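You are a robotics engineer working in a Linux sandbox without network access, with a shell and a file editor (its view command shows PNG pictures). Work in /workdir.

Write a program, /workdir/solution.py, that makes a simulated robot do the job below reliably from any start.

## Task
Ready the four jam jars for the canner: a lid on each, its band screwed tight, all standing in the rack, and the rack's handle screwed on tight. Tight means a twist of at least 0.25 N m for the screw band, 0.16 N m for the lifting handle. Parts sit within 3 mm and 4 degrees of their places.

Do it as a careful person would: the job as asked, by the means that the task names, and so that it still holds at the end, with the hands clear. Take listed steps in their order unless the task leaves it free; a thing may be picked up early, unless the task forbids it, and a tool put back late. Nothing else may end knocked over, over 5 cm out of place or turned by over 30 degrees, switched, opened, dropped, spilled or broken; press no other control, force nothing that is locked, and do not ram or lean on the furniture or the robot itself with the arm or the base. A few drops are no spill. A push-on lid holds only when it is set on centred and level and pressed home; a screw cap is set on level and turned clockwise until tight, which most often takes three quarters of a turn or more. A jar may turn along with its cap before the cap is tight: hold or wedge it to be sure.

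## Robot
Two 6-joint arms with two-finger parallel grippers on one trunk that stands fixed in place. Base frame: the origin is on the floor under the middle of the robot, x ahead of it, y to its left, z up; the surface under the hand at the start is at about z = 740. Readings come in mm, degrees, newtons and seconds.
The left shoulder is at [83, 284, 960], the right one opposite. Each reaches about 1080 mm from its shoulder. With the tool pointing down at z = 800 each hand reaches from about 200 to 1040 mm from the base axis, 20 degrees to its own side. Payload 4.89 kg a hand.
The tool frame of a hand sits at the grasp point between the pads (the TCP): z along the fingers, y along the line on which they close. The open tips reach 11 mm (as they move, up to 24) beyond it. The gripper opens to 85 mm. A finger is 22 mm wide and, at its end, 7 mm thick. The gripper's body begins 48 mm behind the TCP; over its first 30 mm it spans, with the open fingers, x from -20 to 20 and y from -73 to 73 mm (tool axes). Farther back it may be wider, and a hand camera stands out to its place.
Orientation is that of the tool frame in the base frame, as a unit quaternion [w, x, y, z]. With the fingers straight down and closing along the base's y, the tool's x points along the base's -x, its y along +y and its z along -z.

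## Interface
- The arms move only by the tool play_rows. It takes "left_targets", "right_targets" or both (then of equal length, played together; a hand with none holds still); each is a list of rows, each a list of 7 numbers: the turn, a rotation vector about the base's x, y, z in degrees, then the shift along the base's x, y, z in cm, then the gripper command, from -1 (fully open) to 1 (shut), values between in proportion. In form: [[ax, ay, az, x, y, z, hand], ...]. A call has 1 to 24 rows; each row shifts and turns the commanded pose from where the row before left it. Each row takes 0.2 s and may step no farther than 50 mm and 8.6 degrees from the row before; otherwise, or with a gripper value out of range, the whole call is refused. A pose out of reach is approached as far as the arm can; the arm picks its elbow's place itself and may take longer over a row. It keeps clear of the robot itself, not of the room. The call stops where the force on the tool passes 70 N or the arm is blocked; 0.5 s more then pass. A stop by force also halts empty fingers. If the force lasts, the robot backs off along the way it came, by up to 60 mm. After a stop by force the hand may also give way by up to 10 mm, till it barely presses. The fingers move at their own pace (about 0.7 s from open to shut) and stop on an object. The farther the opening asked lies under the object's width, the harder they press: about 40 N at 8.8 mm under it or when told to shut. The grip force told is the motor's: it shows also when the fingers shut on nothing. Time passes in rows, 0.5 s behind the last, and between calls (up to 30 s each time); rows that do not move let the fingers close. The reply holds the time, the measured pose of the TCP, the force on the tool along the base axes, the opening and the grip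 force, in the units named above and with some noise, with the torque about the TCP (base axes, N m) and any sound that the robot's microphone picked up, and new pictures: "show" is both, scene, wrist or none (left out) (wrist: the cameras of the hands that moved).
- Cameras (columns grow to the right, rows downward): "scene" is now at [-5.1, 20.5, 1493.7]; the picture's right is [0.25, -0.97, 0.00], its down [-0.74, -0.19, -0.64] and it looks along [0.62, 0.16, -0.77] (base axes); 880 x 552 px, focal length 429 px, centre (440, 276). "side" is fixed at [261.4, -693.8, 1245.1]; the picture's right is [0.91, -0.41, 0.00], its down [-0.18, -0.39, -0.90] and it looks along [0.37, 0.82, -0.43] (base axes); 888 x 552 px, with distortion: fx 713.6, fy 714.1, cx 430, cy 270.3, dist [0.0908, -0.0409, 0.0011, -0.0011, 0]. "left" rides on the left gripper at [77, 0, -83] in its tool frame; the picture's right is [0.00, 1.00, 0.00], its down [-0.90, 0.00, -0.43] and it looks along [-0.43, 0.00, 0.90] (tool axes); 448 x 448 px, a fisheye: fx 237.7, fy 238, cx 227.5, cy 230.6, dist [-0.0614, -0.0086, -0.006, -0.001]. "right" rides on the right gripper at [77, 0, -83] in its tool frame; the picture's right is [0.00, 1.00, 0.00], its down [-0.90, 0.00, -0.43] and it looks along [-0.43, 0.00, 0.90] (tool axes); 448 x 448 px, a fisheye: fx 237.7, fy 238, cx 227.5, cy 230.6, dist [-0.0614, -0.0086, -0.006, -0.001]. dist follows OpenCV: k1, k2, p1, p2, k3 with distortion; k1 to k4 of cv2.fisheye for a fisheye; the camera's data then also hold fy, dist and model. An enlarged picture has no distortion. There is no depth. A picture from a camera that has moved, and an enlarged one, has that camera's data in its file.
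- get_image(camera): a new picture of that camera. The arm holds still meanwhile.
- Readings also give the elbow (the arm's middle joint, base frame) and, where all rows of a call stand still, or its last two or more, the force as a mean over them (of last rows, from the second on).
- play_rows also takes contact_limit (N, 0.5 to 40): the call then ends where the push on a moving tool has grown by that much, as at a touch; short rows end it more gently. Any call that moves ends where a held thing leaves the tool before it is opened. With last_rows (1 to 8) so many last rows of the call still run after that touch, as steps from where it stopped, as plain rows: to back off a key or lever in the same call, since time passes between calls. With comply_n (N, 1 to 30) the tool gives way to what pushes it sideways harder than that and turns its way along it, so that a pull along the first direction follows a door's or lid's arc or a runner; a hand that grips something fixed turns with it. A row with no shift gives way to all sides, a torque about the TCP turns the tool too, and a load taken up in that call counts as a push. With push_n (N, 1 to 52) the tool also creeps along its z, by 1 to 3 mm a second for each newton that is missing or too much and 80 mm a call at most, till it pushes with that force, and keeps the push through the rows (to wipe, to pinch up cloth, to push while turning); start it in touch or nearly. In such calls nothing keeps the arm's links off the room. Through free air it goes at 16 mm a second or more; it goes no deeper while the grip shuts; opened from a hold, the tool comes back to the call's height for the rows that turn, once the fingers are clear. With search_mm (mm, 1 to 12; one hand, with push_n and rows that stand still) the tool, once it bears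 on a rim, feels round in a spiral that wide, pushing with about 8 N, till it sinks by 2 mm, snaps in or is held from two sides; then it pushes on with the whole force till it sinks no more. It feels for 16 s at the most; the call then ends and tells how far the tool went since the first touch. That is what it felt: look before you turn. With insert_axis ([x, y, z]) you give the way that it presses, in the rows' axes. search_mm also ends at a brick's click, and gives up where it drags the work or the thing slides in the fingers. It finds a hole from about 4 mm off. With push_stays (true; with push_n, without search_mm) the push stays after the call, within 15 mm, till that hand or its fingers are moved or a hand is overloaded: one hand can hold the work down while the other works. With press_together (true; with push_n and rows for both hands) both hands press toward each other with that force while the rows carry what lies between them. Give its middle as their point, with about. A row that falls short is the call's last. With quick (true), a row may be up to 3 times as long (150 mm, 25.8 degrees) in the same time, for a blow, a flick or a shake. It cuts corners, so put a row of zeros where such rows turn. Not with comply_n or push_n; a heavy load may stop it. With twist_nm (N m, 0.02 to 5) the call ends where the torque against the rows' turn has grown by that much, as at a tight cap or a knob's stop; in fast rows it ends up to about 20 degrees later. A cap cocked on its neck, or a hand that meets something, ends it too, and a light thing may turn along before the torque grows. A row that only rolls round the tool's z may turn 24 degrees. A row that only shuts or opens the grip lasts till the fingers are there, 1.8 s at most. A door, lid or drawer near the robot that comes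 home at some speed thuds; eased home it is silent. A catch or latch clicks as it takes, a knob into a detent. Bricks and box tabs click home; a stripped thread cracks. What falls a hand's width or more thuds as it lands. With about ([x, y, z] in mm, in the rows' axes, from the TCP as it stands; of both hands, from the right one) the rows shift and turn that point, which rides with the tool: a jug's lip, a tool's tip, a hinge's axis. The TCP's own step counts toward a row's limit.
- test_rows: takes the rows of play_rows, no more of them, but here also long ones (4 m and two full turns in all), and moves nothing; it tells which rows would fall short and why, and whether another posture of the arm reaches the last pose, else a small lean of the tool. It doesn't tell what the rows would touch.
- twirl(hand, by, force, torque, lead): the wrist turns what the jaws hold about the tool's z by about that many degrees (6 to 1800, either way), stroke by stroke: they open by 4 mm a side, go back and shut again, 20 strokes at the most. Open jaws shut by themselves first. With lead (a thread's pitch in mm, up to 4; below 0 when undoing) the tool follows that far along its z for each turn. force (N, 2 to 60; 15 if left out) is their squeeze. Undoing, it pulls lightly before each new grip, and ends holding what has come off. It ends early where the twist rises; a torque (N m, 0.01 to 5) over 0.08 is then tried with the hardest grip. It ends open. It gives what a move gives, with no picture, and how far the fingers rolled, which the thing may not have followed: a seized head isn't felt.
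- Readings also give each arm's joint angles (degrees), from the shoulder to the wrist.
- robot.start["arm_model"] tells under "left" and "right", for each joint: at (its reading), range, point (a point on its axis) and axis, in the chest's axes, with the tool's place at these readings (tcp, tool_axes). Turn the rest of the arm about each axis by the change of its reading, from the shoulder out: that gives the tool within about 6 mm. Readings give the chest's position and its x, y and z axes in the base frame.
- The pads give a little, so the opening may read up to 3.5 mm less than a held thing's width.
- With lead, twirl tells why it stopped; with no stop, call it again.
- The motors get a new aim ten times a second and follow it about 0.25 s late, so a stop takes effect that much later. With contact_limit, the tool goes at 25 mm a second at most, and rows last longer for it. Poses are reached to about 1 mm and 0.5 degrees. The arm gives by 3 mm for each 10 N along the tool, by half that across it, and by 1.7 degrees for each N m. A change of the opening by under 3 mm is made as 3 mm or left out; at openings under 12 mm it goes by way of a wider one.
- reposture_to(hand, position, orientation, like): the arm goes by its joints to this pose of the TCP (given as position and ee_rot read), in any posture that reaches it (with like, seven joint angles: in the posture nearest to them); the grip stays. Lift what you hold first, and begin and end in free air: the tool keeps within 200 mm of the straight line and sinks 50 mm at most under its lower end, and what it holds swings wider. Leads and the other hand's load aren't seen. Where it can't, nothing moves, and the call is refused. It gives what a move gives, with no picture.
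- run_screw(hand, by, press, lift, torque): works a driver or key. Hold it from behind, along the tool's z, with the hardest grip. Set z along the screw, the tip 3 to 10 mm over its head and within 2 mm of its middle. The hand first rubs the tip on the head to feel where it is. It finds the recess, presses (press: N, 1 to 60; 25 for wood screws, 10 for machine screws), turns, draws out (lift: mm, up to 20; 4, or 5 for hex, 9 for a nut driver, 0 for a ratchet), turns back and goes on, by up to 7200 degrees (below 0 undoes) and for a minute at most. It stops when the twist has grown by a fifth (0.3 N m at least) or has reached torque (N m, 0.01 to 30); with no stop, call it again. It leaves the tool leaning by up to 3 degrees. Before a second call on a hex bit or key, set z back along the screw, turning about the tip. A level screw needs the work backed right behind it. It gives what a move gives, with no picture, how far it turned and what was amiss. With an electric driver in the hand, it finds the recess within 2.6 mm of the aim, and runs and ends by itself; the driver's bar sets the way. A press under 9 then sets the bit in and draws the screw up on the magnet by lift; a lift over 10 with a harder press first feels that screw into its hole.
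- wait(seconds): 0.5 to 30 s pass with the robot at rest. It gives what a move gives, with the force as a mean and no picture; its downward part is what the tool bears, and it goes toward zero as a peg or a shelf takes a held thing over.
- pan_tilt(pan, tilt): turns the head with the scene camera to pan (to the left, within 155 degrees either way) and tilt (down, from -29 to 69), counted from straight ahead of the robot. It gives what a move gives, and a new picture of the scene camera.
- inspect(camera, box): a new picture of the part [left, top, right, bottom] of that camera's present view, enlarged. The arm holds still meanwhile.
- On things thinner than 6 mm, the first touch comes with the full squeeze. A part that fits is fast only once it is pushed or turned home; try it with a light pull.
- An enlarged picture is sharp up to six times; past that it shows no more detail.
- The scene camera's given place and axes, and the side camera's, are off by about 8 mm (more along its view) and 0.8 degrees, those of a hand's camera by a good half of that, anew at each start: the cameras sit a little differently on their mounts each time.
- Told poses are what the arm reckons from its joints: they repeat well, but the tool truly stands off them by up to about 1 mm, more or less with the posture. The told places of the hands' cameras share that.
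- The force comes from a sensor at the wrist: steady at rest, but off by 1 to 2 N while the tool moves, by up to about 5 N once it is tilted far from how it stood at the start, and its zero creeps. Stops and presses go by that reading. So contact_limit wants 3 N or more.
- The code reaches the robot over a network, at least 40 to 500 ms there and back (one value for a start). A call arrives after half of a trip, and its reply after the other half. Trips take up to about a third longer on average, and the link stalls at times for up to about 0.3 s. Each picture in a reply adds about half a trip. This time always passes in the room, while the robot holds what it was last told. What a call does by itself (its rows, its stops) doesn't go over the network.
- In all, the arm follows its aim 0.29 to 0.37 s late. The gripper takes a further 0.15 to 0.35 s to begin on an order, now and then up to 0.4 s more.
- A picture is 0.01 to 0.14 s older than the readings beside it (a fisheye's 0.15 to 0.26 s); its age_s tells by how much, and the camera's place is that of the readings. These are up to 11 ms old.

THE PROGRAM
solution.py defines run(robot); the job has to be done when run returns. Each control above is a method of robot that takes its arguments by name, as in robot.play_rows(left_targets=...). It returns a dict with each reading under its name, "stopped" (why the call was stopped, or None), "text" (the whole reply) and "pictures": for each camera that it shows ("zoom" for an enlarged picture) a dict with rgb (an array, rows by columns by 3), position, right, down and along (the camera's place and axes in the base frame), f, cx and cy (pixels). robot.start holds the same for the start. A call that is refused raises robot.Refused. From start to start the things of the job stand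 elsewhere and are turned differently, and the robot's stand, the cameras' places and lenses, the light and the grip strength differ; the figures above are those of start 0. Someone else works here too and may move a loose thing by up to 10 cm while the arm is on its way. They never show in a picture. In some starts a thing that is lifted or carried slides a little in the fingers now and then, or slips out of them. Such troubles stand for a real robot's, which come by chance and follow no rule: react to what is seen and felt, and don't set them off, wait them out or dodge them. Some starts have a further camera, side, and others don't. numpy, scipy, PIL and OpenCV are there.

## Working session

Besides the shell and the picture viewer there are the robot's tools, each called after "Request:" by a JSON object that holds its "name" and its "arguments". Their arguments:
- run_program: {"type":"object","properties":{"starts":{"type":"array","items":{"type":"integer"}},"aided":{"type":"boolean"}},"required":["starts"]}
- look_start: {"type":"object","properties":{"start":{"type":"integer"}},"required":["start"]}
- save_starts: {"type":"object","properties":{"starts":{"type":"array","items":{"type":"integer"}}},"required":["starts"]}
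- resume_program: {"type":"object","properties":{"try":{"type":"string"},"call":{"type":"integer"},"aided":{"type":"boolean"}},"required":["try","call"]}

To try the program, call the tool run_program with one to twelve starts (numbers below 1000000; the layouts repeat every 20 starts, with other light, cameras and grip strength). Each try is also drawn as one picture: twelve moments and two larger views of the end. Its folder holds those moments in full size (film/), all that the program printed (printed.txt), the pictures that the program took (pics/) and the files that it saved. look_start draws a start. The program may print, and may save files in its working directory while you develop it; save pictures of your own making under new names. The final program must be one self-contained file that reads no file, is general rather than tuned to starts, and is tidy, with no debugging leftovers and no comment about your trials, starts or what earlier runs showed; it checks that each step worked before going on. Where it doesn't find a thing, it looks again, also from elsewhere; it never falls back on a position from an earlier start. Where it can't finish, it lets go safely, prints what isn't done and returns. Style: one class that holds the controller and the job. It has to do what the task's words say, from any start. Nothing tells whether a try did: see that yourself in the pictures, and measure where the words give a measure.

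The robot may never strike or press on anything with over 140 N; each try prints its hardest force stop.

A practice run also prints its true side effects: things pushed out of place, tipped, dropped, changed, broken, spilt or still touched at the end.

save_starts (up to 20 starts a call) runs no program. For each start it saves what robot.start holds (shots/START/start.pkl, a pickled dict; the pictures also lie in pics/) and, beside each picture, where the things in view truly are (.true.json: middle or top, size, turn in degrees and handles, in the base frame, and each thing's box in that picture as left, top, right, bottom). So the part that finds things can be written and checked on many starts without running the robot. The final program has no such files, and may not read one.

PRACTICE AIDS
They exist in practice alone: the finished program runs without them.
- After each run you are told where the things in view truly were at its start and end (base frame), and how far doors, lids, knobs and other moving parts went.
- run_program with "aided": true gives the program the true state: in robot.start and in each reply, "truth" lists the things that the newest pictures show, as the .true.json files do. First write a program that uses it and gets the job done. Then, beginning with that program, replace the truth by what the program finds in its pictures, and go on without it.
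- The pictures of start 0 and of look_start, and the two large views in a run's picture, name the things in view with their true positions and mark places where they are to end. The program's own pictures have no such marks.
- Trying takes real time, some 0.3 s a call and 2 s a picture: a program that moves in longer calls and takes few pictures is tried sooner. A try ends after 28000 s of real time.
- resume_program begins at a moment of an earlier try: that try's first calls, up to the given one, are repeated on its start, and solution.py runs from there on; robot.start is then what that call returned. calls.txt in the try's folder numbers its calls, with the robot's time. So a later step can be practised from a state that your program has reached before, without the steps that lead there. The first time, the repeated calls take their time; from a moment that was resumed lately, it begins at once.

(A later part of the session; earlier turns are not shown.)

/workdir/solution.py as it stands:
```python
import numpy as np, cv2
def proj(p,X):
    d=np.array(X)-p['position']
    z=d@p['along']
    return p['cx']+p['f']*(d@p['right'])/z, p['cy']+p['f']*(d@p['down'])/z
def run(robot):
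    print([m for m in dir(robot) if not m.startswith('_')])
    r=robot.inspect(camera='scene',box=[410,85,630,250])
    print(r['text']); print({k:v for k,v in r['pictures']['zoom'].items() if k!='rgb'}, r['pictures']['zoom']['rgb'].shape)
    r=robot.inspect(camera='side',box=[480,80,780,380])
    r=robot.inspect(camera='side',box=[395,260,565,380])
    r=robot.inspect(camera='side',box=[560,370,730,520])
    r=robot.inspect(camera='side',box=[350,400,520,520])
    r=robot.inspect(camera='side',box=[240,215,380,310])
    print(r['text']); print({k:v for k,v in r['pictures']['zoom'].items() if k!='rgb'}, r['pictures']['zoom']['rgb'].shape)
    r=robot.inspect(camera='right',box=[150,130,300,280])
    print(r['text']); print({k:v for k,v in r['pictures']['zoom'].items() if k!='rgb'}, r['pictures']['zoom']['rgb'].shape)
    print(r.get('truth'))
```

View /workdir/tmp/a.png

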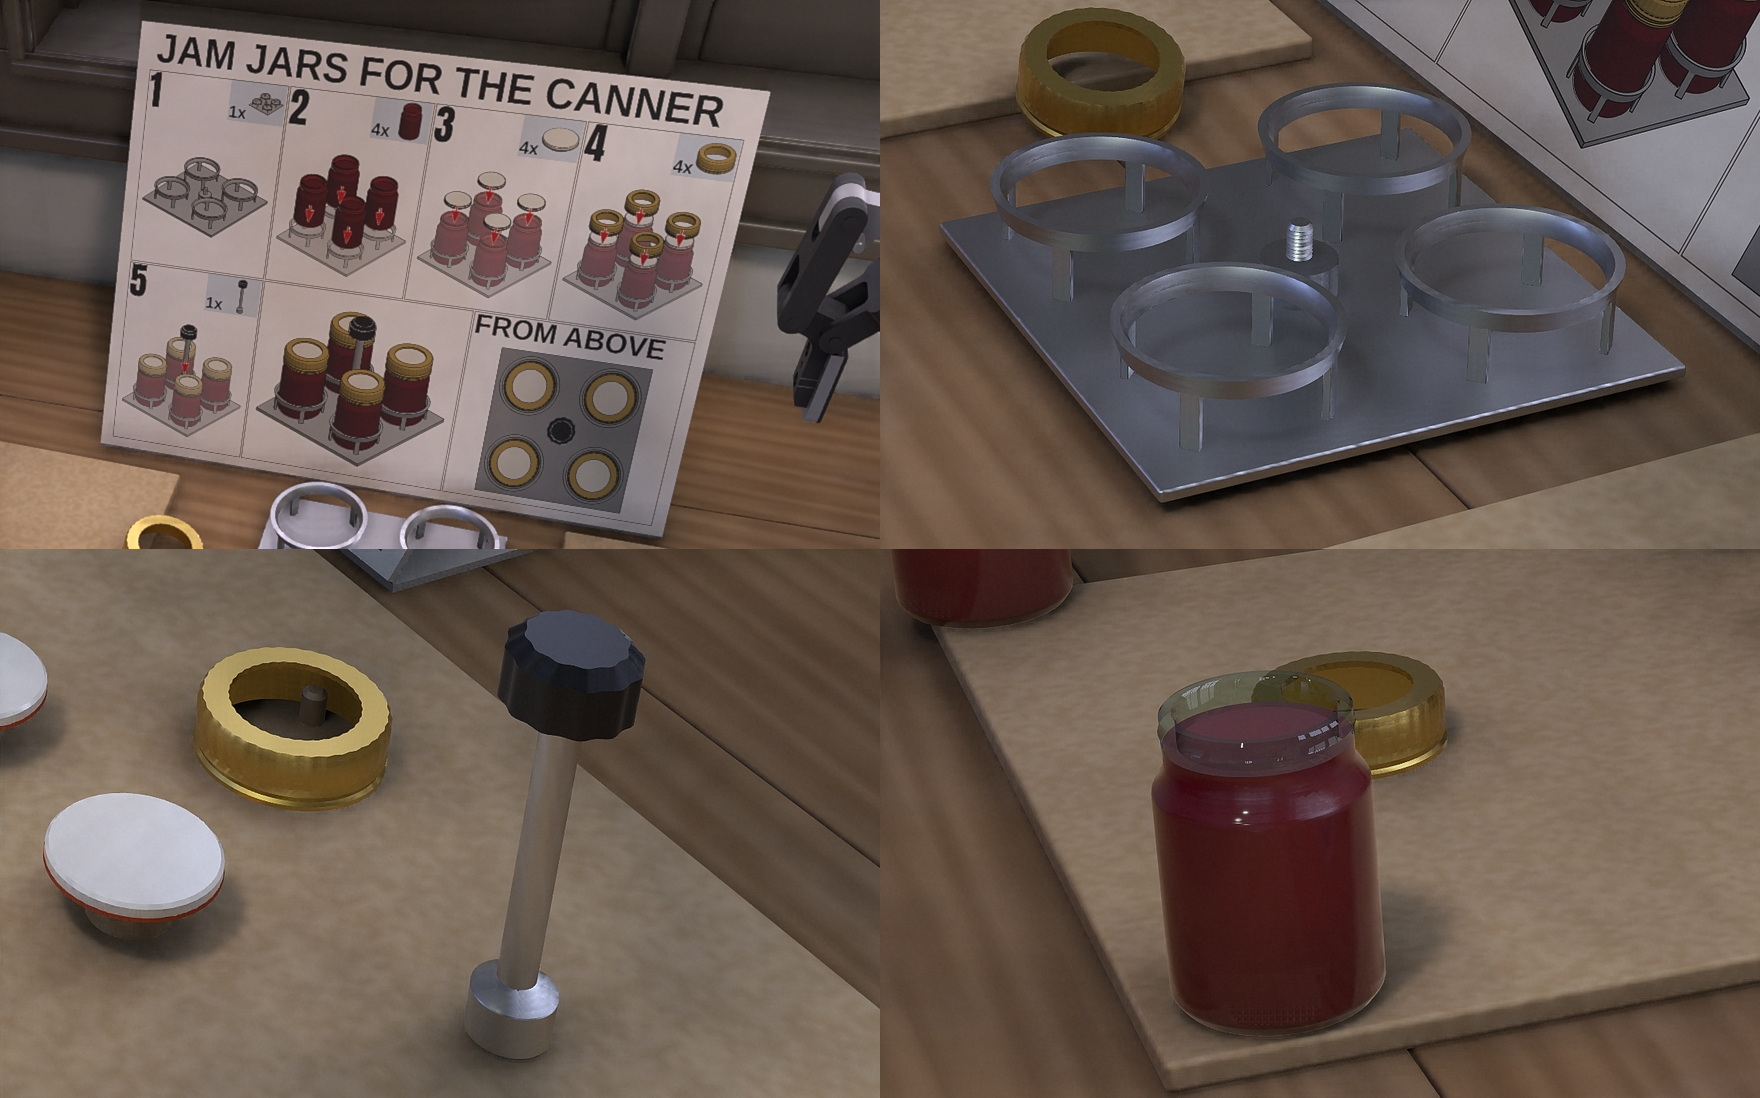

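```bash
cd /workdir; mkdir -p dev; cat > dev/base.py <<'E'
import numpy as np, cv2, json
from scipy.spatial.transform import Rotation as Rot
DOWN=np.diag([-1.,1,-1])
def rz(a): return Rot.from_euler('z',a,degrees=True).as_matrix()
def down(yaw): return rz(yaw)@DOWN
class B:
    def __init__(s,robot):
        s.r=robot; s.st=dict(robot.start); s.g={'left':-1,'right':-1}
        for h in s.g:
            if s.st[h+'_grasp_force']>5: s.g[h]=1
    def pose(s,h):
        q=s.st[h+'_ee_rot']; return np.array(s.st[h+'_position']),Rot.from_quat([q[1],q[2],q[3],q[0]]).as_matrix()
    def call(s,name,**k):
        r=getattr(s.r,name)(**k); s.st.update(r); s.last=r; return r
    def show(s,h,tag=''):
        r=s.st; p,R=s.pose(h)
        yaw=np.degrees(np.arctan2(-R[1,0],-R[0,0]))
        extra=[l for l in s.last['text'].split('\n') if not l.startswith(('left_','right_','clock','chest','head'))]
        print(tag,h,'t',r['clock'],'p',p,'yaw %.1f tilt %.1f'%(yaw,np.degrees(np.arccos(min(1,-R[2,2])))),'F',r[h+'_wrist_force'],'M',r[h+'_moment'],'w',r[h+'_grip_width'],'gf',r[h+'_grasp_force'],'stop',s.last.get('stopped'),extra)
    def rows(s,h,rows,**k):
        return s.call('play_rows',**{h+'_targets':[[float(v) for v in r] for r in rows]},**k)
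    def move(s,h,p=None,R=None,step=40,turn=8,**k):
        p0,R0=s.pose(h)
        p=p0 if p is None else np.array(p,float); R=R0 if R is None else R
        rv=Rot.from_matrix(R@R0.T).as_rotvec(degrees=True); d=p-p0
        n=int(max(1,np.ceil(np.linalg.norm(d)/step),np.ceil(np.linalg.norm(rv)/turn)))
        rows=[[*(rv/n),*(d/n/10),s.g[h]]]*n
        for i in range(0,n,24):
            r=s.rows(h,rows[i:i+24],**k)
            if r['stopped']: break
        return r
    def grip(s,h,w):
        s.g[h]=float(np.clip(1-2*w/85,-1,1))
        return s.rows(h,[[0,0,0,0,0,0,s.g[h]]])
    def truth(s,names=None,near=None):
        r=s.call('get_image',camera='scene')
        T=r['truth']
        for t in T:
            if near is None or np.linalg.norm(np.array(t['centre'][:2])-near[:2])<130:
                print('   ',{k:v for k,v in t.items() if k not in('size',)})
        return T
    def zoom(s,cam,X,rad):
        p=s.st.get('_cam_'+cam) or s.call('get_image',camera=cam)['pictures'][cam]
        if cam in('side','scene'): s.st['_cam_'+cam]=p
        d=np.array(X)-p['position']; v=np.array([d@p['right'],d@p['down'],d@p['along']])
        if p.get('model')=='fisheye':
            u=cv2.fisheye.projectPoints(v.reshape(1,1,3),np.zeros(3),np.zeros(3),np.array([[p['f'],0,p['cx']],[0,p['fy'],p['cy']],[0,0,1]]),np.array(p['dist']))[0].ravel()
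        else: u=np.array([p['cx'],p['cy']])+p['f']*v[:2]/v[2]
        k=rad*p['f']/np.linalg.norm(d); H,W=p['rgb'].shape[:2]
        return s.call('inspect',camera=cam,box=[int(max(0,u[0]-k)),int(max(0,u[1]-k)),int(min(W,u[0]+k)),int(min(H,u[1]+k))])
E
cat > dev/e1.py <<'E'
def run(robot):
    b=B(robot); L='left'; R='right'
    b.move(R,[450,-300,1000],down(0)); b.show(R,'park')
    b.move(L,[683,73,900],down(0)); b.show(L,'over rack')
    b.zoom(L,[683,73,760],130)
    b.move(L,[491,266,900],down(0)); b.show(L,'over jar')
    b.zoom(L,[491,266,800],70)
    b.move(L,[491,266,800]); b.show(L,'at jar')
    b.grip(L,0); b.show(L,'grip')
    b.move(L,[491,266,870]); b.show(L,'lift')
    b.call('wait',seconds=1); b.show(L,'wait')
    b.zoom(L,[491,266,860],70)
    b.move(L,[638.8,118.8,870],down(45)); b.show(L,'over ring')
    b.move(L,[638.8,118.8,830]); b.show(L,'over ring')
    b.zoom('side',[638,118,790],80)
    b.move(L,[638.8,118.8,785],contact_limit=8); b.show(L,'down')
    b.call('wait',seconds=1); b.show(L,'wait')
    b.truth(near=np.array([683,73]))
    b.grip(L,75); b.show(L,'open')
    b.move(L,[638.8,118.8,900]); b.show(L,'up')
    b.truth(near=np.array([683,73]))
    b.move(L,[500,350,1000],down(0)); b.show(L,'park')
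    b.move(R,[532,-135,850],down(45)); b.show(R,'over lid')
    b.zoom(R,[532,-135,765],60)
    b.grip(R,65)
    b.move(R,[532,-135,780]); b.show(R,'at lid')
    b.grip(R,44); b.show(R,'grip')
    b.move(R,[532,-135,880]); b.show(R,'lift')
    b.zoom(R,[532,-135,868],50)
    b.zoom('side',[532,-135,868],50)
    b.move(R,[638.8,118.8,880],down(45)); b.show(R,'over jar')
    b.move(R,[638.8,118.8,852]); b.show(R,'over jar')
    b.zoom('side',[638,118,830],60)
    b.move(R,[638.8,118.8,830],contact_limit=5); b.show(R,'down')
    b.call('wait',seconds=1); b.show(R,'wait')
    b.zoom('side',[638,118,830],60)
    b.truth(near=np.array([683,73]))
    b.grip(R,62); b.show(R,'open')
    b.move(R,[638.8,118.8,900]); b.show(R,'up')
    b.truth(near=np.array([683,73]))
    b.zoom('side',[638,118,830],60)
E
cat dev/base.py dev/e1.py > solution.py
```

```text
(no output)
```

Request:
{"name": "run_program", "arguments": {"starts": [0], "aided": true}}

```text
start 0: the program ran to its end; ended at 60 s after 45 calls; force stops 0; side effects: none; picture: runs/003_start0/film.png
truly, at the start (base frame, mm): canning rack middle [683.0, 73.0, 756.0], turned 179.0 degrees; jam jar middle [479.0, 579.0, 790.0], turned -28.0 degrees; jar lid middle [532.0, -135.0, 766.0], turned -90.0 degrees; jam jar middle [749.0, 424.0, 790.0], turned 97.0 degrees; jar lid middle [532.0, -225.0, 766.0], turned -90.0 degrees; jam jar middle [491.0, 266.0, 790.0], turned -162.0 degrees; jar lid middle [622.0, -135.0, 766.0], turned -90.0 degrees; jam jar middle [724.0, 549.0, 790.0], turned 29.0 degrees; jar lid middle [622.0, -225.0, 766.0], turned -90.0 degrees; screw band middle [554.0, 418.0, 758.0], turned 82.0 degrees; screw band middle [684.0, 221.0, 756.0], turned 45.0 degrees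; screw band middle [455.0, -173.0, 757.0], turned -5.0 degrees; screw band middle [706.0, -185.0, 758.0], turned 53.0 degrees; lifting handle middle [686.0, -305.0, 810.0], turned -122.0 degrees; jar board middle [617.0, 407.0, 744.0], turned -91.0 degrees; lid board middle [622.0, -225.0, 750.0], turned -90.0 degrees
truly, at the end (base frame, mm): canning rack middle [683.0, 73.0, 756.0], turned 179.0 degrees; jam jar middle [479.0, 579.0, 790.0], turned -28.0 degrees; jar lid middle [638.0, 119.0, 830.0], turned -90.0 degrees; jam jar middle [749.0, 424.0, 790.0], turned 97.0 degrees; jar lid middle [532.0, -225.0, 766.0], turned -90.0 degrees; jam jar middle [638.0, 119.0, 789.0], turned -117.0 degrees; jar lid middle [622.0, -135.0, 766.0], turned -90.0 degrees; jam jar middle [724.0, 549.0, 790.0], turned 29.0 degrees; jar lid middle [622.0, -225.0, 766.0], turned -90.0 degrees; screw band middle [554.0, 418.0, 758.0], turned 82.0 degrees; screw band middle [684.0, 221.0, 756.0], turned 45.0 degrees; screw band middle [455.0, -173.0, 757.0], turned -5.0 degrees; screw band middle [706.0, -185.0, 758.0], turned 53.0 degrees; lifting handle middle [686.0, -305.0, 810.0], turned -122.0 degrees; canning leaflet middle [892.0, 90.0, 873.0], turned -90.0 degrees; jar board middle [617.0, 407.0, 744.0], turned -91.0 degrees
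]"]
grip right t 43.0 p [ 532.2 -134.7  780.4] yaw 44.9 tilt 0.2 F [0.6, 0.5, 0.7] M [-0.08, 0.06, 0.01] w 48.0 gf 11.3 stop None ["right joints allow a turn about the tool's z of: [200.0, -140.0]"]
lift right t 44.6 p [ 531.2 -135.5  880. ] yaw 44.9 tilt 0.1 F [0.4, -0.3, -1.2] M [0.0, 0.06, -0.02] w 48.0 gf 10.8 stop None ["right joints allow a turn about the tool's z of: [200.0, -140.0]"]
over jar right t 49.0 p [639.5 119.1 879. ] yaw 44.9 tilt 0.1 F [-0.2, -0.5, -1.0] M [0.07, -0.04, 0.01] w 48.0 gf 11.4 stop None ["right joints allow a turn about the tool's z of: [180.0, -160.0]"]
over jar right t 50.2 p [638.4 118.7 852.7] yaw 44.9 tilt 0.1 F [0.5, 0.1, -0.3] M [-0.03, 0.05, -0.02] w 48.0 gf 11.0 stop None ["right joints allow a turn about the tool's z of: [180.0, -160.0]"]
down right t 52.2 p [638.7 118.6 851.2] yaw 44.9 tilt 0.1 F [-0.5, -0.7, 1.8] M [0.05, -0.01, 0.02] w 48.0 gf 11.3 stop stopped in row 1 (right hand): the force on the tool changed by as much as was asked; the commanded pose now lies on the row's line, as far along as the tool got ["right joints allow a turn about the tool's z of: [180.0, -160.0]", "stopped in row 1 (right hand): the force on the tool changed by as much as was asked; the commanded pose now lies on the row's line, as far along as the tool got"]
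wait right t 54.2 p [638.7 118.5 851.3] yaw 44.9 tilt 0.1 F [0.0, -0.2, 0.0] M [0.0, -0.04, 0.0] w 48.0 gf 11.0 stop None []
    {'name': 'canning rack', 'centre': [683.0, 73.0, 756.0], 'yaw': 179.0, 'tilt': 0, 'foot_top_z': [740.0, 773.0]}
    {'name': 'jar lid', 'centre': [638.0, 119.0, 837.0], 'yaw': -90.0, 'tilt': 0, 'foot_top_z': [832.0, 842.0]}
    {'name': 'jam jar', 'centre': [638.0, 119.0, 789.0], 'yaw': -117.0, 'tilt': 0, 'foot_top_z': [748.0, 830.0]}
open right t 57.0 p [638.6 117.8 851.2] yaw 44.9 tilt 0.1 F [-0.3, 0.1, -0.1] M [-0.01, -0.08, 0.01] w 62.1 gf 0.0 stop None ["right joints allow a turn about the tool's z of: [180.0, -160.0]"]
up right t 58.5 p [639.3 119.4 900.3] yaw 44.9 tilt 0.1 F [0.3, -0.2, -0.6] M [0.01, 0.03, -0.02] w 62.1 gf 0.1 stop None ["right joints allow a turn about the tool's z of: [180.0, -160.0]"]
    {'name': 'canning rack', 'centre': [683.0, 73.0, 756.0], 'yaw': 179.0, 'tilt': 0, 'foot_top_z': [740.0, 773.0]}
    {'name': 'jar lid', 'centre': [638.0, 119.0, 830.0], 'yaw': -90.0, 'tilt': 0, 'foot_top_z': [825.0, 835.0]}
    {'name': 'jam jar', 'centre': [638.0, 119.0, 789.0], 'yaw': -117.0, 'tilt': 0, 'foot_top_z': [748.0, 830.0]}
```

```bash
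cd /workdir; d=$(ls -d runs/* | tail -1); cat $d/printed.txt | cut -c1-330; ls $d/pics | grep zoom.png
```

```text
park right t 1.9 p [ 450.2 -299.6 1000.1] yaw -0.0 tilt 0.3 F [0.0, 0.6, -0.3] M [-0.11, 0.0, 0.0] w 85.1 gf 0.1 stop None ["right joints allow a turn about the tool's z of: [170.0, -170.0]"]
over rack left t 5.0 p [682.4  73.  899.5] yaw -0.0 tilt 0.1 F [-0.5, 0.0, -0.9] M [0.0, -0.07, 0.02] w 85.1 gf 0.1 stop None ["left joints allow a turn about the tool's z of: [190.0, -150.0]"]
over jar left t 8.6 p [490.4 267.  900.3] yaw 0.0 tilt 0.3 F [-0.1, -0.6, -0.4] M [0.12, -0.01, 0.02] w 85.1 gf 0.0 stop None ["left joints allow a turn about the tool's z of: [170.0, -170.0]"]
at jar left t 11.4 p [491.7 265.5 800.5] yaw -0.0 tilt 0.1 F [-0.4, -0.4, 0.0] M [0.06, -0.07, 0.01] w 85.1 gf 0.0 stop None ["left joints allow a turn about the tool's z of: [170.0, -170.0]"]
grip left t 13.9 p [491.9 266.  800.2] yaw -0.0 tilt 0.0 F [-0.6, -0.2, -0.5] M [0.04, -0.1, 0.02] w 56.0 gf 38.8 stop None ["left joints allow a turn about the tool's z of: [170.0, -170.0]"]
lift left t 15.3 p [490.6 265.9 869.9] yaw -0.0 tilt 0.1 F [-0.2, -0.2, -3.5] M [0.04, -0.04, -0.01] w 56.0 gf 39.3 stop None ["left joints allow a turn about the tool's z of: [170.0, -170.0]"]
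wait left t 17.2 p [490.7 265.8 870. ] yaw -0.0 tilt 0.0 F [-0.3, -0.2, -3.3] M [0.03, -0.05, -0.02] w 56.0 gf 39.8 stop None []
over ring left t 20.5 p [639.7 118.2 869.8] yaw 45.1 tilt 0.2 F [-0.6, 0.1, -3.0] M [-0.03, -0.08, 0.0] w 56.0 gf 39.6 stop None ["left joints allow a turn about the tool's z of: [230.0, -110.0]"]
over ring left t 21.7 p [638.6 119.2 830.5] yaw 45.0 tilt 0.3 F [0.0, -0.1, -2.8] M [0.02, -0.01, 0.01] w 56.0 gf 39.4 stop None ["left joints allow a turn about the tool's z of: [230.0, -110.0]"]
down left t 25.4 p [638.9 120.  799.6] yaw 45.0 tilt 0.3 F [-0.3, 0.6, -2.6] M [0.14, -0.02, 0.02] w 56.0 gf 39.4 stop stopped in row 2 (left hand): the force on the tool changed by as much as was asked; the commanded pose now lies on the row's line, as far along as the tool got ["left joints allow a turn about the tool's z of: 
wait left t 27.5 p [638.9 120.  799.6] yaw 45.0 tilt 0.3 F [-0.7, 2.1, -1.7] M [0.18, -0.02, 0.01] w 56.0 gf 39.7 stop None []
    {'name': 'canning rack', 'centre': [683.0, 73.0, 756.0], 'yaw': 179.0, 'tilt': 0, 'foot_top_z': [740.0, 773.0]}
    {'name': 'jam jar', 'centre': [638.0, 119.0, 789.0], 'yaw': -117.0, 'tilt': 0, 'foot_top_z': [748.0, 830.0]}
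open left t 30.0 p [638.3 118.8 799.5] yaw 45.1 tilt 0.4 F [-0.1, -0.7, 0.0] M [0.12, -0.02, 0.02] w 75.2 gf 0.0 stop None ["left joints allow a turn about the tool's z of: [230.0, -110.0]"]
up left t 31.7 p [639.2 119.4 900. ] yaw 45.1 tilt 0.4 F [-0.2, -0.1, -0.8] M [0.01, -0.04, -0.02] w 75.2 gf 0.0 stop None ["left joints allow a turn about the tool's z of: [230.0, -110.0]"]
    {'name': 'canning rack', 'centre': [683.0, 73.0, 756.0], 'yaw': 179.0, 'tilt': 0, 'foot_top_z': [740.0, 773.0]}
    {'name': 'jam jar', 'centre': [638.0, 119.0, 789.0], 'yaw': -117.0, 'tilt': 0, 'foot_top_z': [748.0, 830.0]}
park left t 35.0 p [500.  349.1 999.4] yaw -0.2 tilt 0.4 F [-0.2, -0.9, -0.8] M [0.14, -0.04, 0.0] w 75.2 gf 0.0 stop None ["left joints allow a turn about the tool's z of: [160.0, -180.0]"]
over lid right t 37.2 p [ 532.2 -134.9  849.7] yaw 45.0 tilt 0.4 F [0.0, -0.6, -0.1] M [0.07, -0.03, 0.0] w 85.1 gf 0.0 stop None ["right joints allow a turn about the tool's z of: [200.0, -140.0]"]
at lid right t 41.4 p [ 532.2 -134.6  780.4] yaw 44.9 tilt 0.2 F [0.6, 0.3, 0.7] M [-0.07, 0.07, 0.01] w 65.3 gf 0.1 stop None ["right joints allow a turn about the tool's z of: [200.0, -140.0]"]
grip right t 43.0 p [ 532.2 -134.7  780.4] yaw 44.9 tilt 0.2 F [0.6, 0.5, 0.7] M [-0.08, 0.06, 0.01] w 48.0 gf 11.3 stop None ["right joints allow a turn about the tool's z of: [200.0, -140.0]"]
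lift right t 44.6 p [ 531.2 -135.5  880. ] yaw 44.9 tilt 0.1 F [0.4, -0.3, -1.2] M [0.0, 0.06, -0.02] w 48.0 gf 10.8 stop None ["right joints allow a turn about the tool's z of: [200.0, -140.0]"]
over jar right t 49.0 p [639.5 119.1 879. ] yaw 44.9 tilt 0.1 F [-0.2, -0.5, -1.0] M [0.07, -0.04, 0.01] w 48.0 gf 11.4 stop None ["right joints allow a turn about the tool's z of: [180.0, -160.0]"]
over jar right t 50.2 p [638.4 118.7 852.7] yaw 44.9 tilt 0.1 F [0.5, 0.1, -0.3] M [-0.03, 0.05, -0.02] w 48.0 gf 11.0 stop None ["right joints allow a turn about the tool's z of: [180.0, -160.0]"]
down right t 52.2 p [638.7 118.6 851.2] yaw 44.9 tilt 0.1 F [-0.5, -0.7, 1.8] M [0.05, -0.01, 0.02] w 48.0 gf 11.3 stop stopped in row 1 (right hand): the force on the tool changed by as much as was asked; the commanded pose now lies on the row's line, as far along as the tool got ["right joints allow a turn about the tool's z o
wait right t 54.2 p [638.7 118.5 851.3] yaw 44.9 tilt 0.1 F [0.0, -0.2, 0.0] M [0.0, -0.04, 0.0] w 48.0 gf 11.0 stop None []
    {'name': 'canning rack', 'centre': [683.0, 73.0, 756.0], 'yaw': 179.0, 'tilt': 0, 'foot_top_z': [740.0, 773.0]}
    {'name': 'jar lid', 'centre': [638.0, 119.0, 837.0], 'yaw': -90.0, 'tilt': 0, 'foot_top_z': [832.0, 842.0]}
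    {'name': 'jam jar', 'centre': [638.0, 119.0, 789.0], 'yaw': -117.0, 'tilt': 0, 'foot_top_z': [748.0, 830.0]}
open right t 57.0 p [638.6 117.8 851.2] yaw 44.9 tilt 0.1 F [-0.3, 0.1, -0.1] M [-0.01, -0.08, 0.01] w 62.1 gf 0.0 stop None ["right joints allow a turn about the tool's z of: [180.0, -160.0]"]
up right t 58.5 p [639.3 119.4 900.3] yaw 44.9 tilt 0.1 F [0.3, -0.2, -0.6] M [0.01, 0.03, -0.02] w 62.1 gf 0.1 stop None ["right joints allow a turn about the tool's z of: [180.0, -160.0]"]
    {'name': 'canning rack', 'centre': [683.0, 73.0, 756.0], 'yaw': 179.0, 'tilt': 0, 'foot_top_z': [740.0, 773.0]}
    {'name': 'jar lid', 'centre': [638.0, 119.0, 830.0], 'yaw': -90.0, 'tilt': 0, 'foot_top_z': [825.0, 835.0]}
    {'name': 'jam jar', 'centre': [638.0, 119.0, 789.0], 'yaw': -117.0, 'tilt': 0, 'foot_top_z': [748.0, 830.0]}
005_zoom.png
008_zoom.png
016_zoom.png
020_zoom.png
032_zoom.png
039_zoom.png
040_zoom.png
044_zoom.png
048_zoom.png
053_zoom.png
```

```bash
cd /workdir; cat > dev/mont.py <<'E'
import sys,cv2,numpy as np,glob
# usage: mont.py rundir cols height idx...
d=sys.argv[1]; cols=int(sys.argv[2]); H=int(sys.argv[3]); ims=[]
for i in sys.argv[4:]:
    f=glob.glob(f'{d}/pics/{int(i):03d}_*.png')[0] if i.isdigit() else (i if '/' in i else f'{d}/{i}')
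    im=cv2.imread(f); h,w=im.shape[:2]
    if w>h*1.3 and 'zoom' in f: im=im[:,(w-h)//2:(w+h)//2]; h,w=im.shape[:2]
    im=cv2.resize(im,(int(w*H/h),H),interpolation=cv2.INTER_AREA if H<h else cv2.INTER_CUBIC)
    cv2.putText(im,i[-14:],(4,16),0,.55,(0,255,255),1); ims.append(im)
W=max(i.shape[1] for i in ims)
ims=[np.pad(i,((0,0),(0,W-i.shape[1]),(0,0))) for i in ims]
while len(ims)%cols: ims.append(np.zeros_like(ims[0]))
cv2.imwrite('tmp/a.png',np.vstack([np.hstack(ims[i:i+cols]) for i in range(0,len(ims),cols)]))
E
python3 dev/mont.py runs/003_start0 3 448 5 8 16 32 39 40 44 48 53; ls runs/003_start0/pics | grep png | tr '\n' ' '
```

```text
000_left.png 000_right.png 000_scene.png 000_side.png 004_left.png 005_zoom.png 007_left.png 008_zoom.png 015_left.png 016_zoom.png 019_side.png 020_zoom.png 024_scene.png 027_scene.png 031_right.png 032_zoom.png 038_right.png 039_zoom.png 040_zoom.png 044_zoom.png 048_zoom.png 049_scene.png 052_scene.png 053_zoom.png 
```

View /workdir/tmp/a.png

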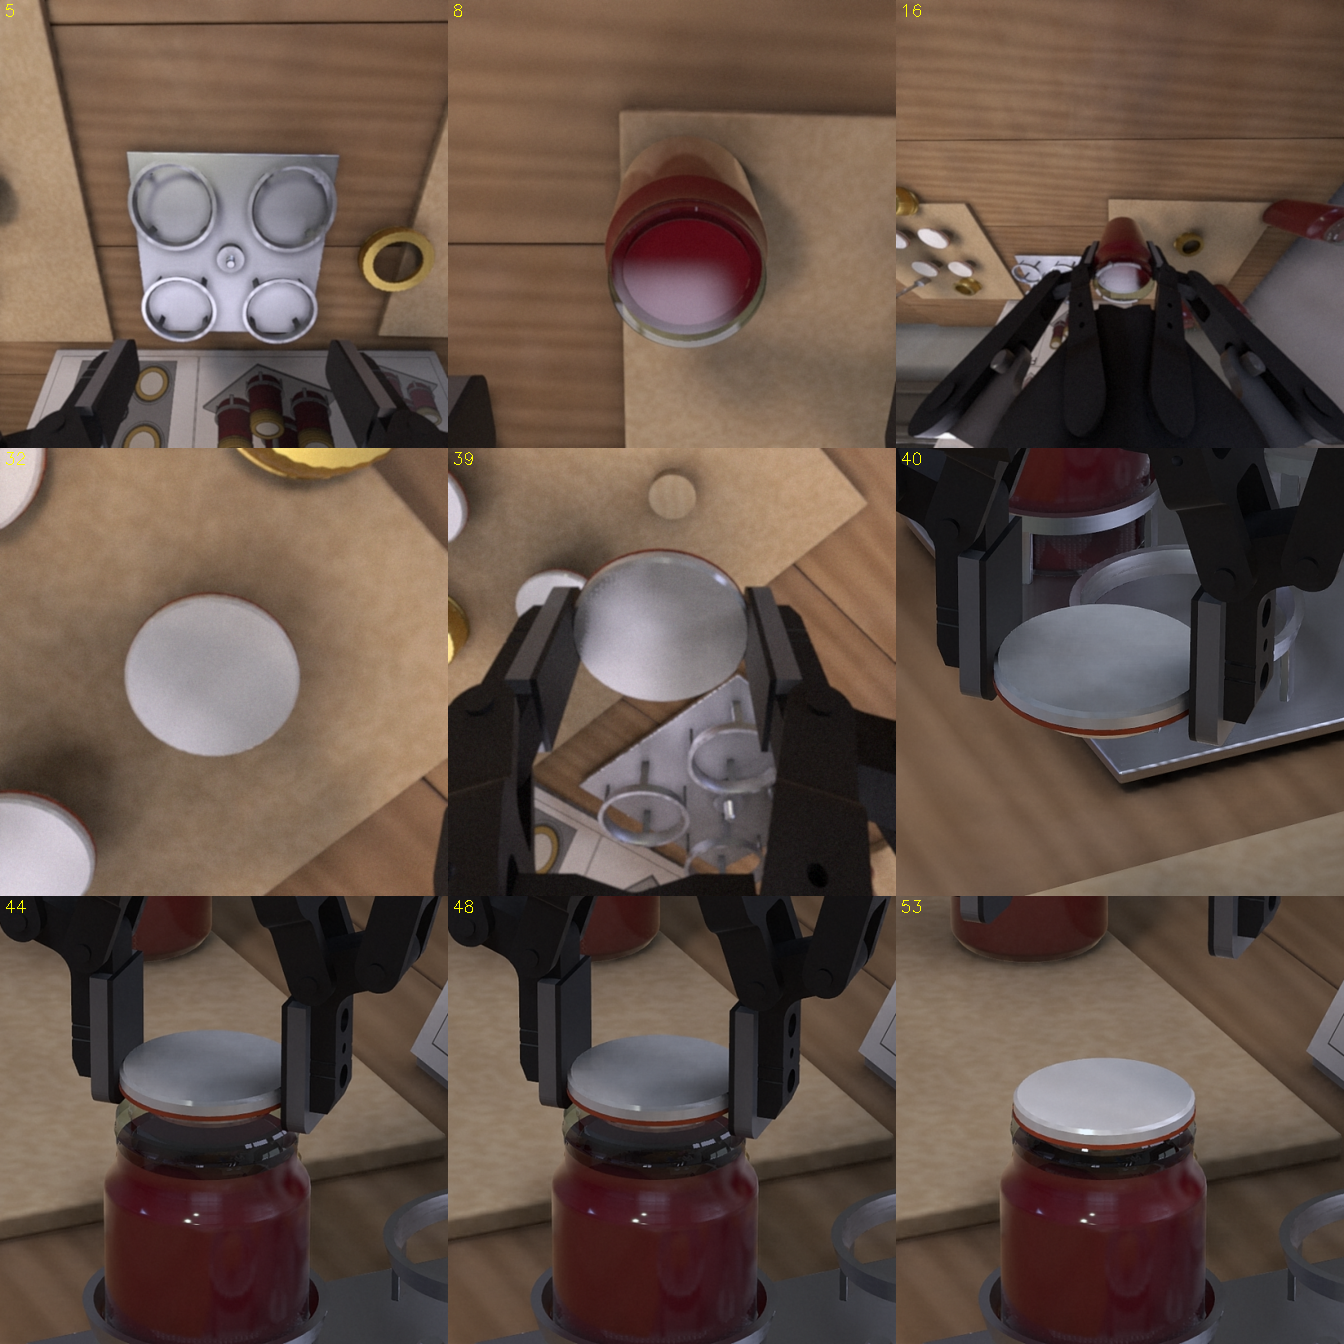

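```bash
cd /workdir; python3 - <<'E'
s=open('dev/base.py').read()
s=s.replace("""    def pose(s,h):""","""        s.cmd={h:s.pose(h) for h in s.g}
    def pose(s,h):""")
s=s.replace("""        return s.call('play_rows',**{h+'_targets':[[float(v) for v in r] for r in rows]},**k)""",
"""        r=s.call('play_rows',**{h+'_targets':[[float(v) for v in r] for r in rows]},**k)
        p,R=s.cmd[h]
        for w in rows: p=p+10*np.array(w[3:6]); R=Rot.from_rotvec(w[:3],degrees=True).as_matrix()@R
        s.cmd[h]=s.pose(h) if (r['stopped'] or 'push_n' in k or 'comply_n' in k) else (p,R)
        return r""")
s=s.replace("p0,R0=s.pose(h)\n        p=p0","p0,R0=s.cmd[h]\n        p=p0")
s=s.replace("""'stop',s.last.get('stopped'),extra)""","""[e[:150] for e in extra if 'joints allow' not in e])""")
s=s.replace("print('   ',{k:v for k,v in t.items() if k not in('size',)})","print('      ',*[v for k,v in t.items() if k not in('size',)])")
open('dev/base.py','w').write(s)
E
cat > dev/e2.py <<'E'
def run(robot):
    b=B(robot); L='left'; R='right'; C=np.array([638,119])
    b.grip(R,75)
    b.move(R,[706,-185,860],down(0)); b.show(R,'over band')
    b.zoom(R,[706,-185,760],55)
    b.move(R,[706,-185,771]); b.show(R,'at band')
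    b.grip(R,0); b.show(R,'grip')
    b.move(R,[706,-185,880]); b.show(R,'lift')
    b.zoom('side',[706,-185,868],50)
    b.move(R,[638.3,119,880],down(120)); b.show(R,'over jar')
    b.move(R,[638.3,119,862]); b.show(R,'over jar')
    b.move(R,[638.3,119,835],contact_limit=8); b.show(R,'down')
    b.call('wait',seconds=1); b.show(R,'wait')
    b.truth(near=C)
    for i in range(8):
        r=b.rows(R,[[0,0,-6,0,0,0,1]]*5,push_n=10,twist_nm=0.3); b.show(R,'turn')
        b.truth(near=C)
        if r['stopped']: break
    b.zoom('side',[638,118,830],60)
E
cat dev/base.py dev/e2.py > solution.py
```

```text
(no output)
```

Request:
{"name": "resume_program", "arguments": {"try": "003_start0", "call": 45, "aided": true}}

```text
start 0: the program ran to its end; ended at 104 s after 31 calls; force stops 0; side effects: jj band3 is still touched; picture: runs/004_start0/film.png
truly, at the start (base frame, mm): canning rack middle [683.0, 73.0, 756.0], turned 179.0 degrees; jam jar middle [479.0, 579.0, 790.0], turned -28.0 degrees; jar lid middle [532.0, -135.0, 766.0], turned -90.0 degrees; jam jar middle [749.0, 424.0, 790.0], turned 97.0 degrees; jar lid middle [532.0, -225.0, 766.0], turned -90.0 degrees; jam jar middle [491.0, 266.0, 790.0], turned -162.0 degrees; jar lid middle [622.0, -135.0, 766.0], turned -90.0 degrees; jam jar middle [724.0, 549.0, 790.0], turned 29.0 degrees; jar lid middle [622.0, -225.0, 766.0], turned -90.0 degrees; screw band middle [554.0, 418.0, 758.0], turned 82.0 degrees; screw band middle [684.0, 221.0, 756.0], turned 45.0 degrees; screw band middle [455.0, -173.0, 757.0], turned -5.0 degrees; screw band middle [706.0, -185.0, 758.0], turned 53.0 degrees; lifting handle middle [686.0, -305.0, 810.0], turned -122.0 degrees;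 jar board middle [617.0, 407.0, 744.0], turned -91.0 degrees; lid board middle [622.0, -225.0, 750.0], turned -90.0 degrees
truly, at the end (base frame, mm): canning rack middle [683.0, 73.0, 756.0], turned 179.0 degrees; jam jar middle [479.0, 579.0, 790.0], turned -28.0 degrees; jar lid middle [638.0, 120.0, 830.0], turned -95.0 degrees; jam jar middle [749.0, 424.0, 790.0], turned 97.0 degrees; jar lid middle [532.0, -225.0, 766.0], turned -90.0 degrees; jam jar middle [639.0, 120.0, 789.0], turned -121.0 degrees; jar lid middle [622.0, -135.0, 766.0], turned -90.0 degrees; jam jar middle [724.0, 549.0, 790.0], turned 29.0 degrees; jar lid middle [622.0, -225.0, 766.0], turned -90.0 degrees; screw band middle [554.0, 418.0, 758.0], turned 82.0 degrees; screw band middle [684.0, 221.0, 756.0], turned 45.0 degrees; screw band middle [455.0, -173.0, 757.0], turned -5.0 degrees; screw band middle [639.0, 120.0, 832.0], turned -67.0 degrees; lifting handle middle [686.0, -305.0, 810.0], turned -122.0 degrees; canning leaflet middle [892.0, 90.0, 873.0], turned -90.0 degrees; jar board middle [617.0, 407.0, 744.0], turned -91.0 degrees
0.9, 8.5] M [0.0, 0.08, 0.02] w 56.3 gf 39.8 []
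       canning rack [683.0, 73.0, 756.0] 179.0 0 [740.0, 773.0]
       jar lid [638.0, 121.0, 830.0] -94.0 0 [825.0, 835.0]
       jam jar [639.0, 121.0, 789.0] -120.0 0 [748.0, 830.0]
       screw band [684.0, 221.0, 756.0] 45.0 13 [737.0, 774.0]
       screw band [639.0, 121.0, 833.0] 83.0 0 [824.0, 843.0]
turn right t 92.3 p [638.3 120.6 845.7] yaw 0.3 tilt 0.5 F [1.0, 0.1, 8.6] M [-0.08, -0.07, 0.04] w 56.3 gf 39.2 []
       canning rack [683.0, 73.0, 756.0] 179.0 0 [740.0, 773.0]
       jar lid [639.0, 121.0, 830.0] -94.0 0 [825.0, 835.0]
       jam jar [639.0, 121.0, 789.0] -120.0 0 [748.0, 830.0]
       screw band [684.0, 221.0, 756.0] 45.0 13 [737.0, 774.0]
       screw band [639.0, 121.0, 833.0] 53.0 0 [824.0, 842.0]
turn right t 94.8 p [638.3 120.7 845.4] yaw -29.8 tilt 0.5 F [0.2, -0.2, 10.3] M [-0.09, 0.08, 0.04] w 56.3 gf 39.6 []
       canning rack [683.0, 73.0, 756.0] 179.0 0 [740.0, 773.0]
       jar lid [639.0, 121.0, 830.0] -94.0 0 [825.0, 835.0]
       jam jar [639.0, 121.0, 789.0] -120.0 0 [748.0, 830.0]
       screw band [684.0, 221.0, 756.0] 45.0 13 [737.0, 774.0]
       screw band [639.0, 120.0, 833.0] 23.0 0 [823.0, 842.0]
turn right t 97.3 p [638.6 120.4 844.9] yaw -59.7 tilt 0.4 F [1.4, 0.2, 10.3] M [-0.05, 0.04, 0.04] w 56.3 gf 39.1 []
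       canning rack [683.0, 73.0, 756.0] 179.0 0 [740.0, 773.0]
       jar lid [639.0, 121.0, 830.0] -95.0 0 [825.0, 835.0]
       jam jar [639.0, 120.0, 789.0] -121.0 0 [748.0, 830.0]
       screw band [684.0, 221.0, 756.0] 45.0 13 [737.0, 774.0]
       screw band [639.0, 120.0, 832.0] -7.0 0 [823.0, 842.0]
turn right t 99.9 p [638.5 120.3 844.6] yaw -89.7 tilt 0.4 F [0.8, -0.1, 9.1] M [-0.06, 0.14, 0.05] w 56.3 gf 39.6 []
       canning rack [683.0, 73.0, 756.0] 179.0 0 [740.0, 773.0]
       jar lid [638.0, 121.0, 830.0] -95.0 0 [825.0, 835.0]
       jam jar [639.0, 120.0, 789.0] -121.0 0 [748.0, 830.0]
       screw band [684.0, 221.0, 756.0] 45.0 13 [737.0, 774.0]
       screw band [639.0, 120.0, 832.0] -37.0 0 [823.0, 841.0]
turn right t 102.6 p [638.6 120.  844.4] yaw -120.0 tilt 0.4 F [1.1, 0.2, 9.5] M [-0.06, 0.13, 0.03] w 56.3 gf 39.8 []
       canning rack [683.0, 73.0, 756.0] 179.0 0 [740.0, 773.0]
       jar lid [638.0, 120.0, 830.0] -95.0 0 [825.0, 835.0]
       jam jar [639.0, 120.0, 789.0] -121.0 0 [748.0, 830.0]
       screw band [684.0, 221.0, 756.0] 45.0 13 [737.0, 774.0]
       screw band [639.0, 120.0, 832.0] -67.0 0 [822.0, 841.0]
```

```bash
cd /workdir; d=$(ls -d runs/* | tail -1); cat $d/printed.txt | cut -c1-330; ls $d/pics | grep zoom.png
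```

```text
over band right t 64.3 p [ 705.6 -185.   859.9] yaw 0.2 tilt 0.5 F [0.1, 0.8, -0.2] M [-0.11, 0.01, 0.0] w 75.2 gf 0.0 []
at band right t 67.1 p [ 705.7 -184.7  771.3] yaw 0.3 tilt 0.4 F [0.3, 0.1, 0.4] M [-0.03, 0.02, -0.01] w 75.2 gf 0.0 []
grip right t 69.6 p [ 705.6 -184.7  771.2] yaw 0.3 tilt 0.4 F [0.0, 0.1, 0.5] M [-0.03, -0.01, -0.01] w 56.3 gf 39.9 []
lift right t 71.2 p [ 705.6 -184.7  879.7] yaw 0.3 tilt 0.4 F [-0.1, 0.1, -1.1] M [-0.02, -0.03, -0.02] w 56.3 gf 39.5 []
over jar right t 76.6 p [637.6 120.1 879.6] yaw 120.1 tilt 0.1 F [0.5, -0.5, -0.3] M [0.07, 0.06, -0.01] w 56.3 gf 39.8 []
over jar right t 77.8 p [637.9 119.8 862.2] yaw 120.1 tilt 0.2 F [0.0, -0.1, -0.3] M [0.02, -0.01, 0.0] w 56.3 gf 39.2 []
down right t 79.8 p [638.2 120.2 847.3] yaw 120.1 tilt 0.2 F [0.8, 0.5, 1.5] M [-0.02, 0.07, 0.0] w 56.3 gf 39.6 ["stopped in row 1 (right hand): the force on the tool changed by as much as was asked; the commanded pose now lies on the row's line, as far along as t"]
wait right t 81.8 p [638.2 120.2 847.3] yaw 120.1 tilt 0.2 F [0.4, 0.3, 0.6] M [-0.01, 0.04, 0.0] w 56.3 gf 39.1 []
       canning rack [683.0, 73.0, 756.0] 179.0 0 [740.0, 773.0]
       jar lid [638.0, 121.0, 830.0] -91.0 0 [825.0, 835.0]
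       jam jar [638.0, 121.0, 789.0] -117.0 0 [748.0, 830.0]
       screw band [684.0, 221.0, 756.0] 45.0 13 [737.0, 774.0]
       screw band [638.0, 120.0, 834.0] 173.0 0 [825.0, 844.0]
turn right t 84.3 p [638.7 120.2 846.8] yaw 90.2 tilt 0.3 F [-1.3, -1.4, 9.3] M [-0.08, 0.15, 0.04] w 56.3 gf 39.6 []
       canning rack [683.0, 73.0, 756.0] 179.0 0 [740.0, 773.0]
       jar lid [638.0, 121.0, 830.0] -93.0 0 [825.0, 835.0]
       jam jar [639.0, 120.0, 789.0] -119.0 0 [748.0, 830.0]
       screw band [684.0, 221.0, 756.0] 45.0 13 [737.0, 774.0]
       screw band [639.0, 120.0, 834.0] 143.0 0 [825.0, 843.0]
turn right t 87.0 p [638.6 120.1 846.5] yaw 60.4 tilt 0.3 F [-1.0, -1.6, 9.0] M [0.04, 0.03, 0.05] w 56.3 gf 40.2 []
       canning rack [683.0, 73.0, 756.0] 179.0 0 [740.0, 773.0]
       jar lid [638.0, 121.0, 830.0] -93.0 0 [825.0, 835.0]
       jam jar [639.0, 120.0, 789.0] -119.0 0 [748.0, 830.0]
       screw band [684.0, 221.0, 756.0] 45.0 13 [737.0, 774.0]
       screw band [639.0, 120.0, 834.0] 113.0 0 [824.0, 843.0]
turn right t 89.6 p [638.5 120.3 846.1] yaw 30.3 tilt 0.5 F [0.8, -0.9, 8.5] M [0.0, 0.08, 0.02] w 56.3 gf 39.8 []
       canning rack [683.0, 73.0, 756.0] 179.0 0 [740.0, 773.0]
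       jar lid [638.0, 121.0, 830.0] -94.0 0 [825.0, 835.0]
       jam jar [639.0, 121.0, 789.0] -120.0 0 [748.0, 830.0]
       screw band [684.0, 221.0, 756.0] 45.0 13 [737.0, 774.0]
       screw band [639.0, 121.0, 833.0] 83.0 0 [824.0, 843.0]
turn right t 92.3 p [638.3 120.6 845.7] yaw 0.3 tilt 0.5 F [1.0, 0.1, 8.6] M [-0.08, -0.07, 0.04] w 56.3 gf 39.2 []
       canning rack [683.0, 73.0, 756.0] 179.0 0 [740.0, 773.0]
       jar lid [639.0, 121.0, 830.0] -94.0 0 [825.0, 835.0]
       jam jar [639.0, 121.0, 789.0] -120.0 0 [748.0, 830.0]
       screw band [684.0, 221.0, 756.0] 45.0 13 [737.0, 774.0]
       screw band [639.0, 121.0, 833.0] 53.0 0 [824.0, 842.0]
turn right t 94.8 p [638.3 120.7 845.4] yaw -29.8 tilt 0.5 F [0.2, -0.2, 10.3] M [-0.09, 0.08, 0.04] w 56.3 gf 39.6 []
       canning rack [683.0, 73.0, 756.0] 179.0 0 [740.0, 773.0]
       jar lid [639.0, 121.0, 830.0] -94.0 0 [825.0, 835.0]
       jam jar [639.0, 121.0, 789.0] -120.0 0 [748.0, 830.0]
       screw band [684.0, 221.0, 756.0] 45.0 13 [737.0, 774.0]
       screw band [639.0, 120.0, 833.0] 23.0 0 [823.0, 842.0]
turn right t 97.3 p [638.6 120.4 844.9] yaw -59.7 tilt 0.4 F [1.4, 0.2, 10.3] M [-0.05, 0.04, 0.04] w 56.3 gf 39.1 []
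       canning rack [683.0, 73.0, 756.0] 179.0 0 [740.0, 773.0]
       jar lid [639.0, 121.0, 830.0] -95.0 0 [825.0, 835.0]
       jam jar [639.0, 120.0, 789.0] -121.0 0 [748.0, 830.0]
       screw band [684.0, 221.0, 756.0] 45.0 13 [737.0, 774.0]
       screw band [639.0, 120.0, 832.0] -7.0 0 [823.0, 842.0]
turn right t 99.9 p [638.5 120.3 844.6] yaw -89.7 tilt 0.4 F [0.8, -0.1, 9.1] M [-0.06, 0.14, 0.05] w 56.3 gf 39.6 []
       canning rack [683.0, 73.0, 756.0] 179.0 0 [740.0, 773.0]
       jar lid [638.0, 121.0, 830.0] -95.0 0 [825.0, 835.0]
       jam jar [639.0, 120.0, 789.0] -121.0 0 [748.0, 830.0]
       screw band [684.0, 221.0, 756.0] 45.0 13 [737.0, 774.0]
       screw band [639.0, 120.0, 832.0] -37.0 0 [823.0, 841.0]
turn right t 102.6 p [638.6 120.  844.4] yaw -120.0 tilt 0.4 F [1.1, 0.2, 9.5] M [-0.06, 0.13, 0.03] w 56.3 gf 39.8 []
       canning rack [683.0, 73.0, 756.0] 179.0 0 [740.0, 773.0]
       jar lid [638.0, 120.0, 830.0] -95.0 0 [825.0, 835.0]
       jam jar [639.0, 120.0, 789.0] -121.0 0 [748.0, 830.0]
       screw band [684.0, 221.0, 756.0] 45.0 13 [737.0, 774.0]
       screw band [639.0, 120.0, 832.0] -67.0 0 [822.0, 841.0]
055_zoom.png
061_zoom.png
067_zoom.png
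091_zoom.png
```

```bash
cd /workdir; tail -3 runs/004_start0/calls.txt; cat > dev/e3.py <<'E'
def run(robot):
    b=B(robot); L='left'; R='right'; C=np.array([638,119])
    def tr():
        T=b.call('get_image',camera='scene')['truth']
        print('      ',[(t['name'][-4:],t['centre'],t['yaw']) for t in T if np.linalg.norm(np.array(t['centre'][:2])-C)<70])
    def back():
        b.grip(R,66); p,Rm=b.pose(R)
        b.rows(R,[[0,0,20,0,0,0,b.g[R]]]*13); b.show(R,'back')
        b.grip(R,0); b.show(R,'grip')
    back()
    r=b.rows(R,[[0,0,-12,0,0,0,1]]*20,push_n=10,twist_nm=0.15); b.show(R,'turn'); tr()
    if not r['stopped']:
        back()
        r=b.rows(R,[[0,0,-8,0,0,0,1]]*24,push_n=10,twist_nm=0.15); b.show(R,'turn'); tr()
    for push in (10,25,40):
      for i in range(4):
        r=b.rows(R,[[0,0,-1,0,0,0,1]]*5,push_n=push); b.show(R,'turn')
        if r['stopped'] or abs(r['right_moment'][2])>0.6: break
      tr()
      if r['stopped'] or abs(r['right_moment'][2])>0.6: break
    b.grip(R,66); b.show(R,'open'); tr()
    b.move(R,[638,119,900])
E
cat dev/base.py dev/e3.py > solution.py
```

```text
74 102.6 s play_rows
75 103.0 s get_image
76 103.5 s inspect
```

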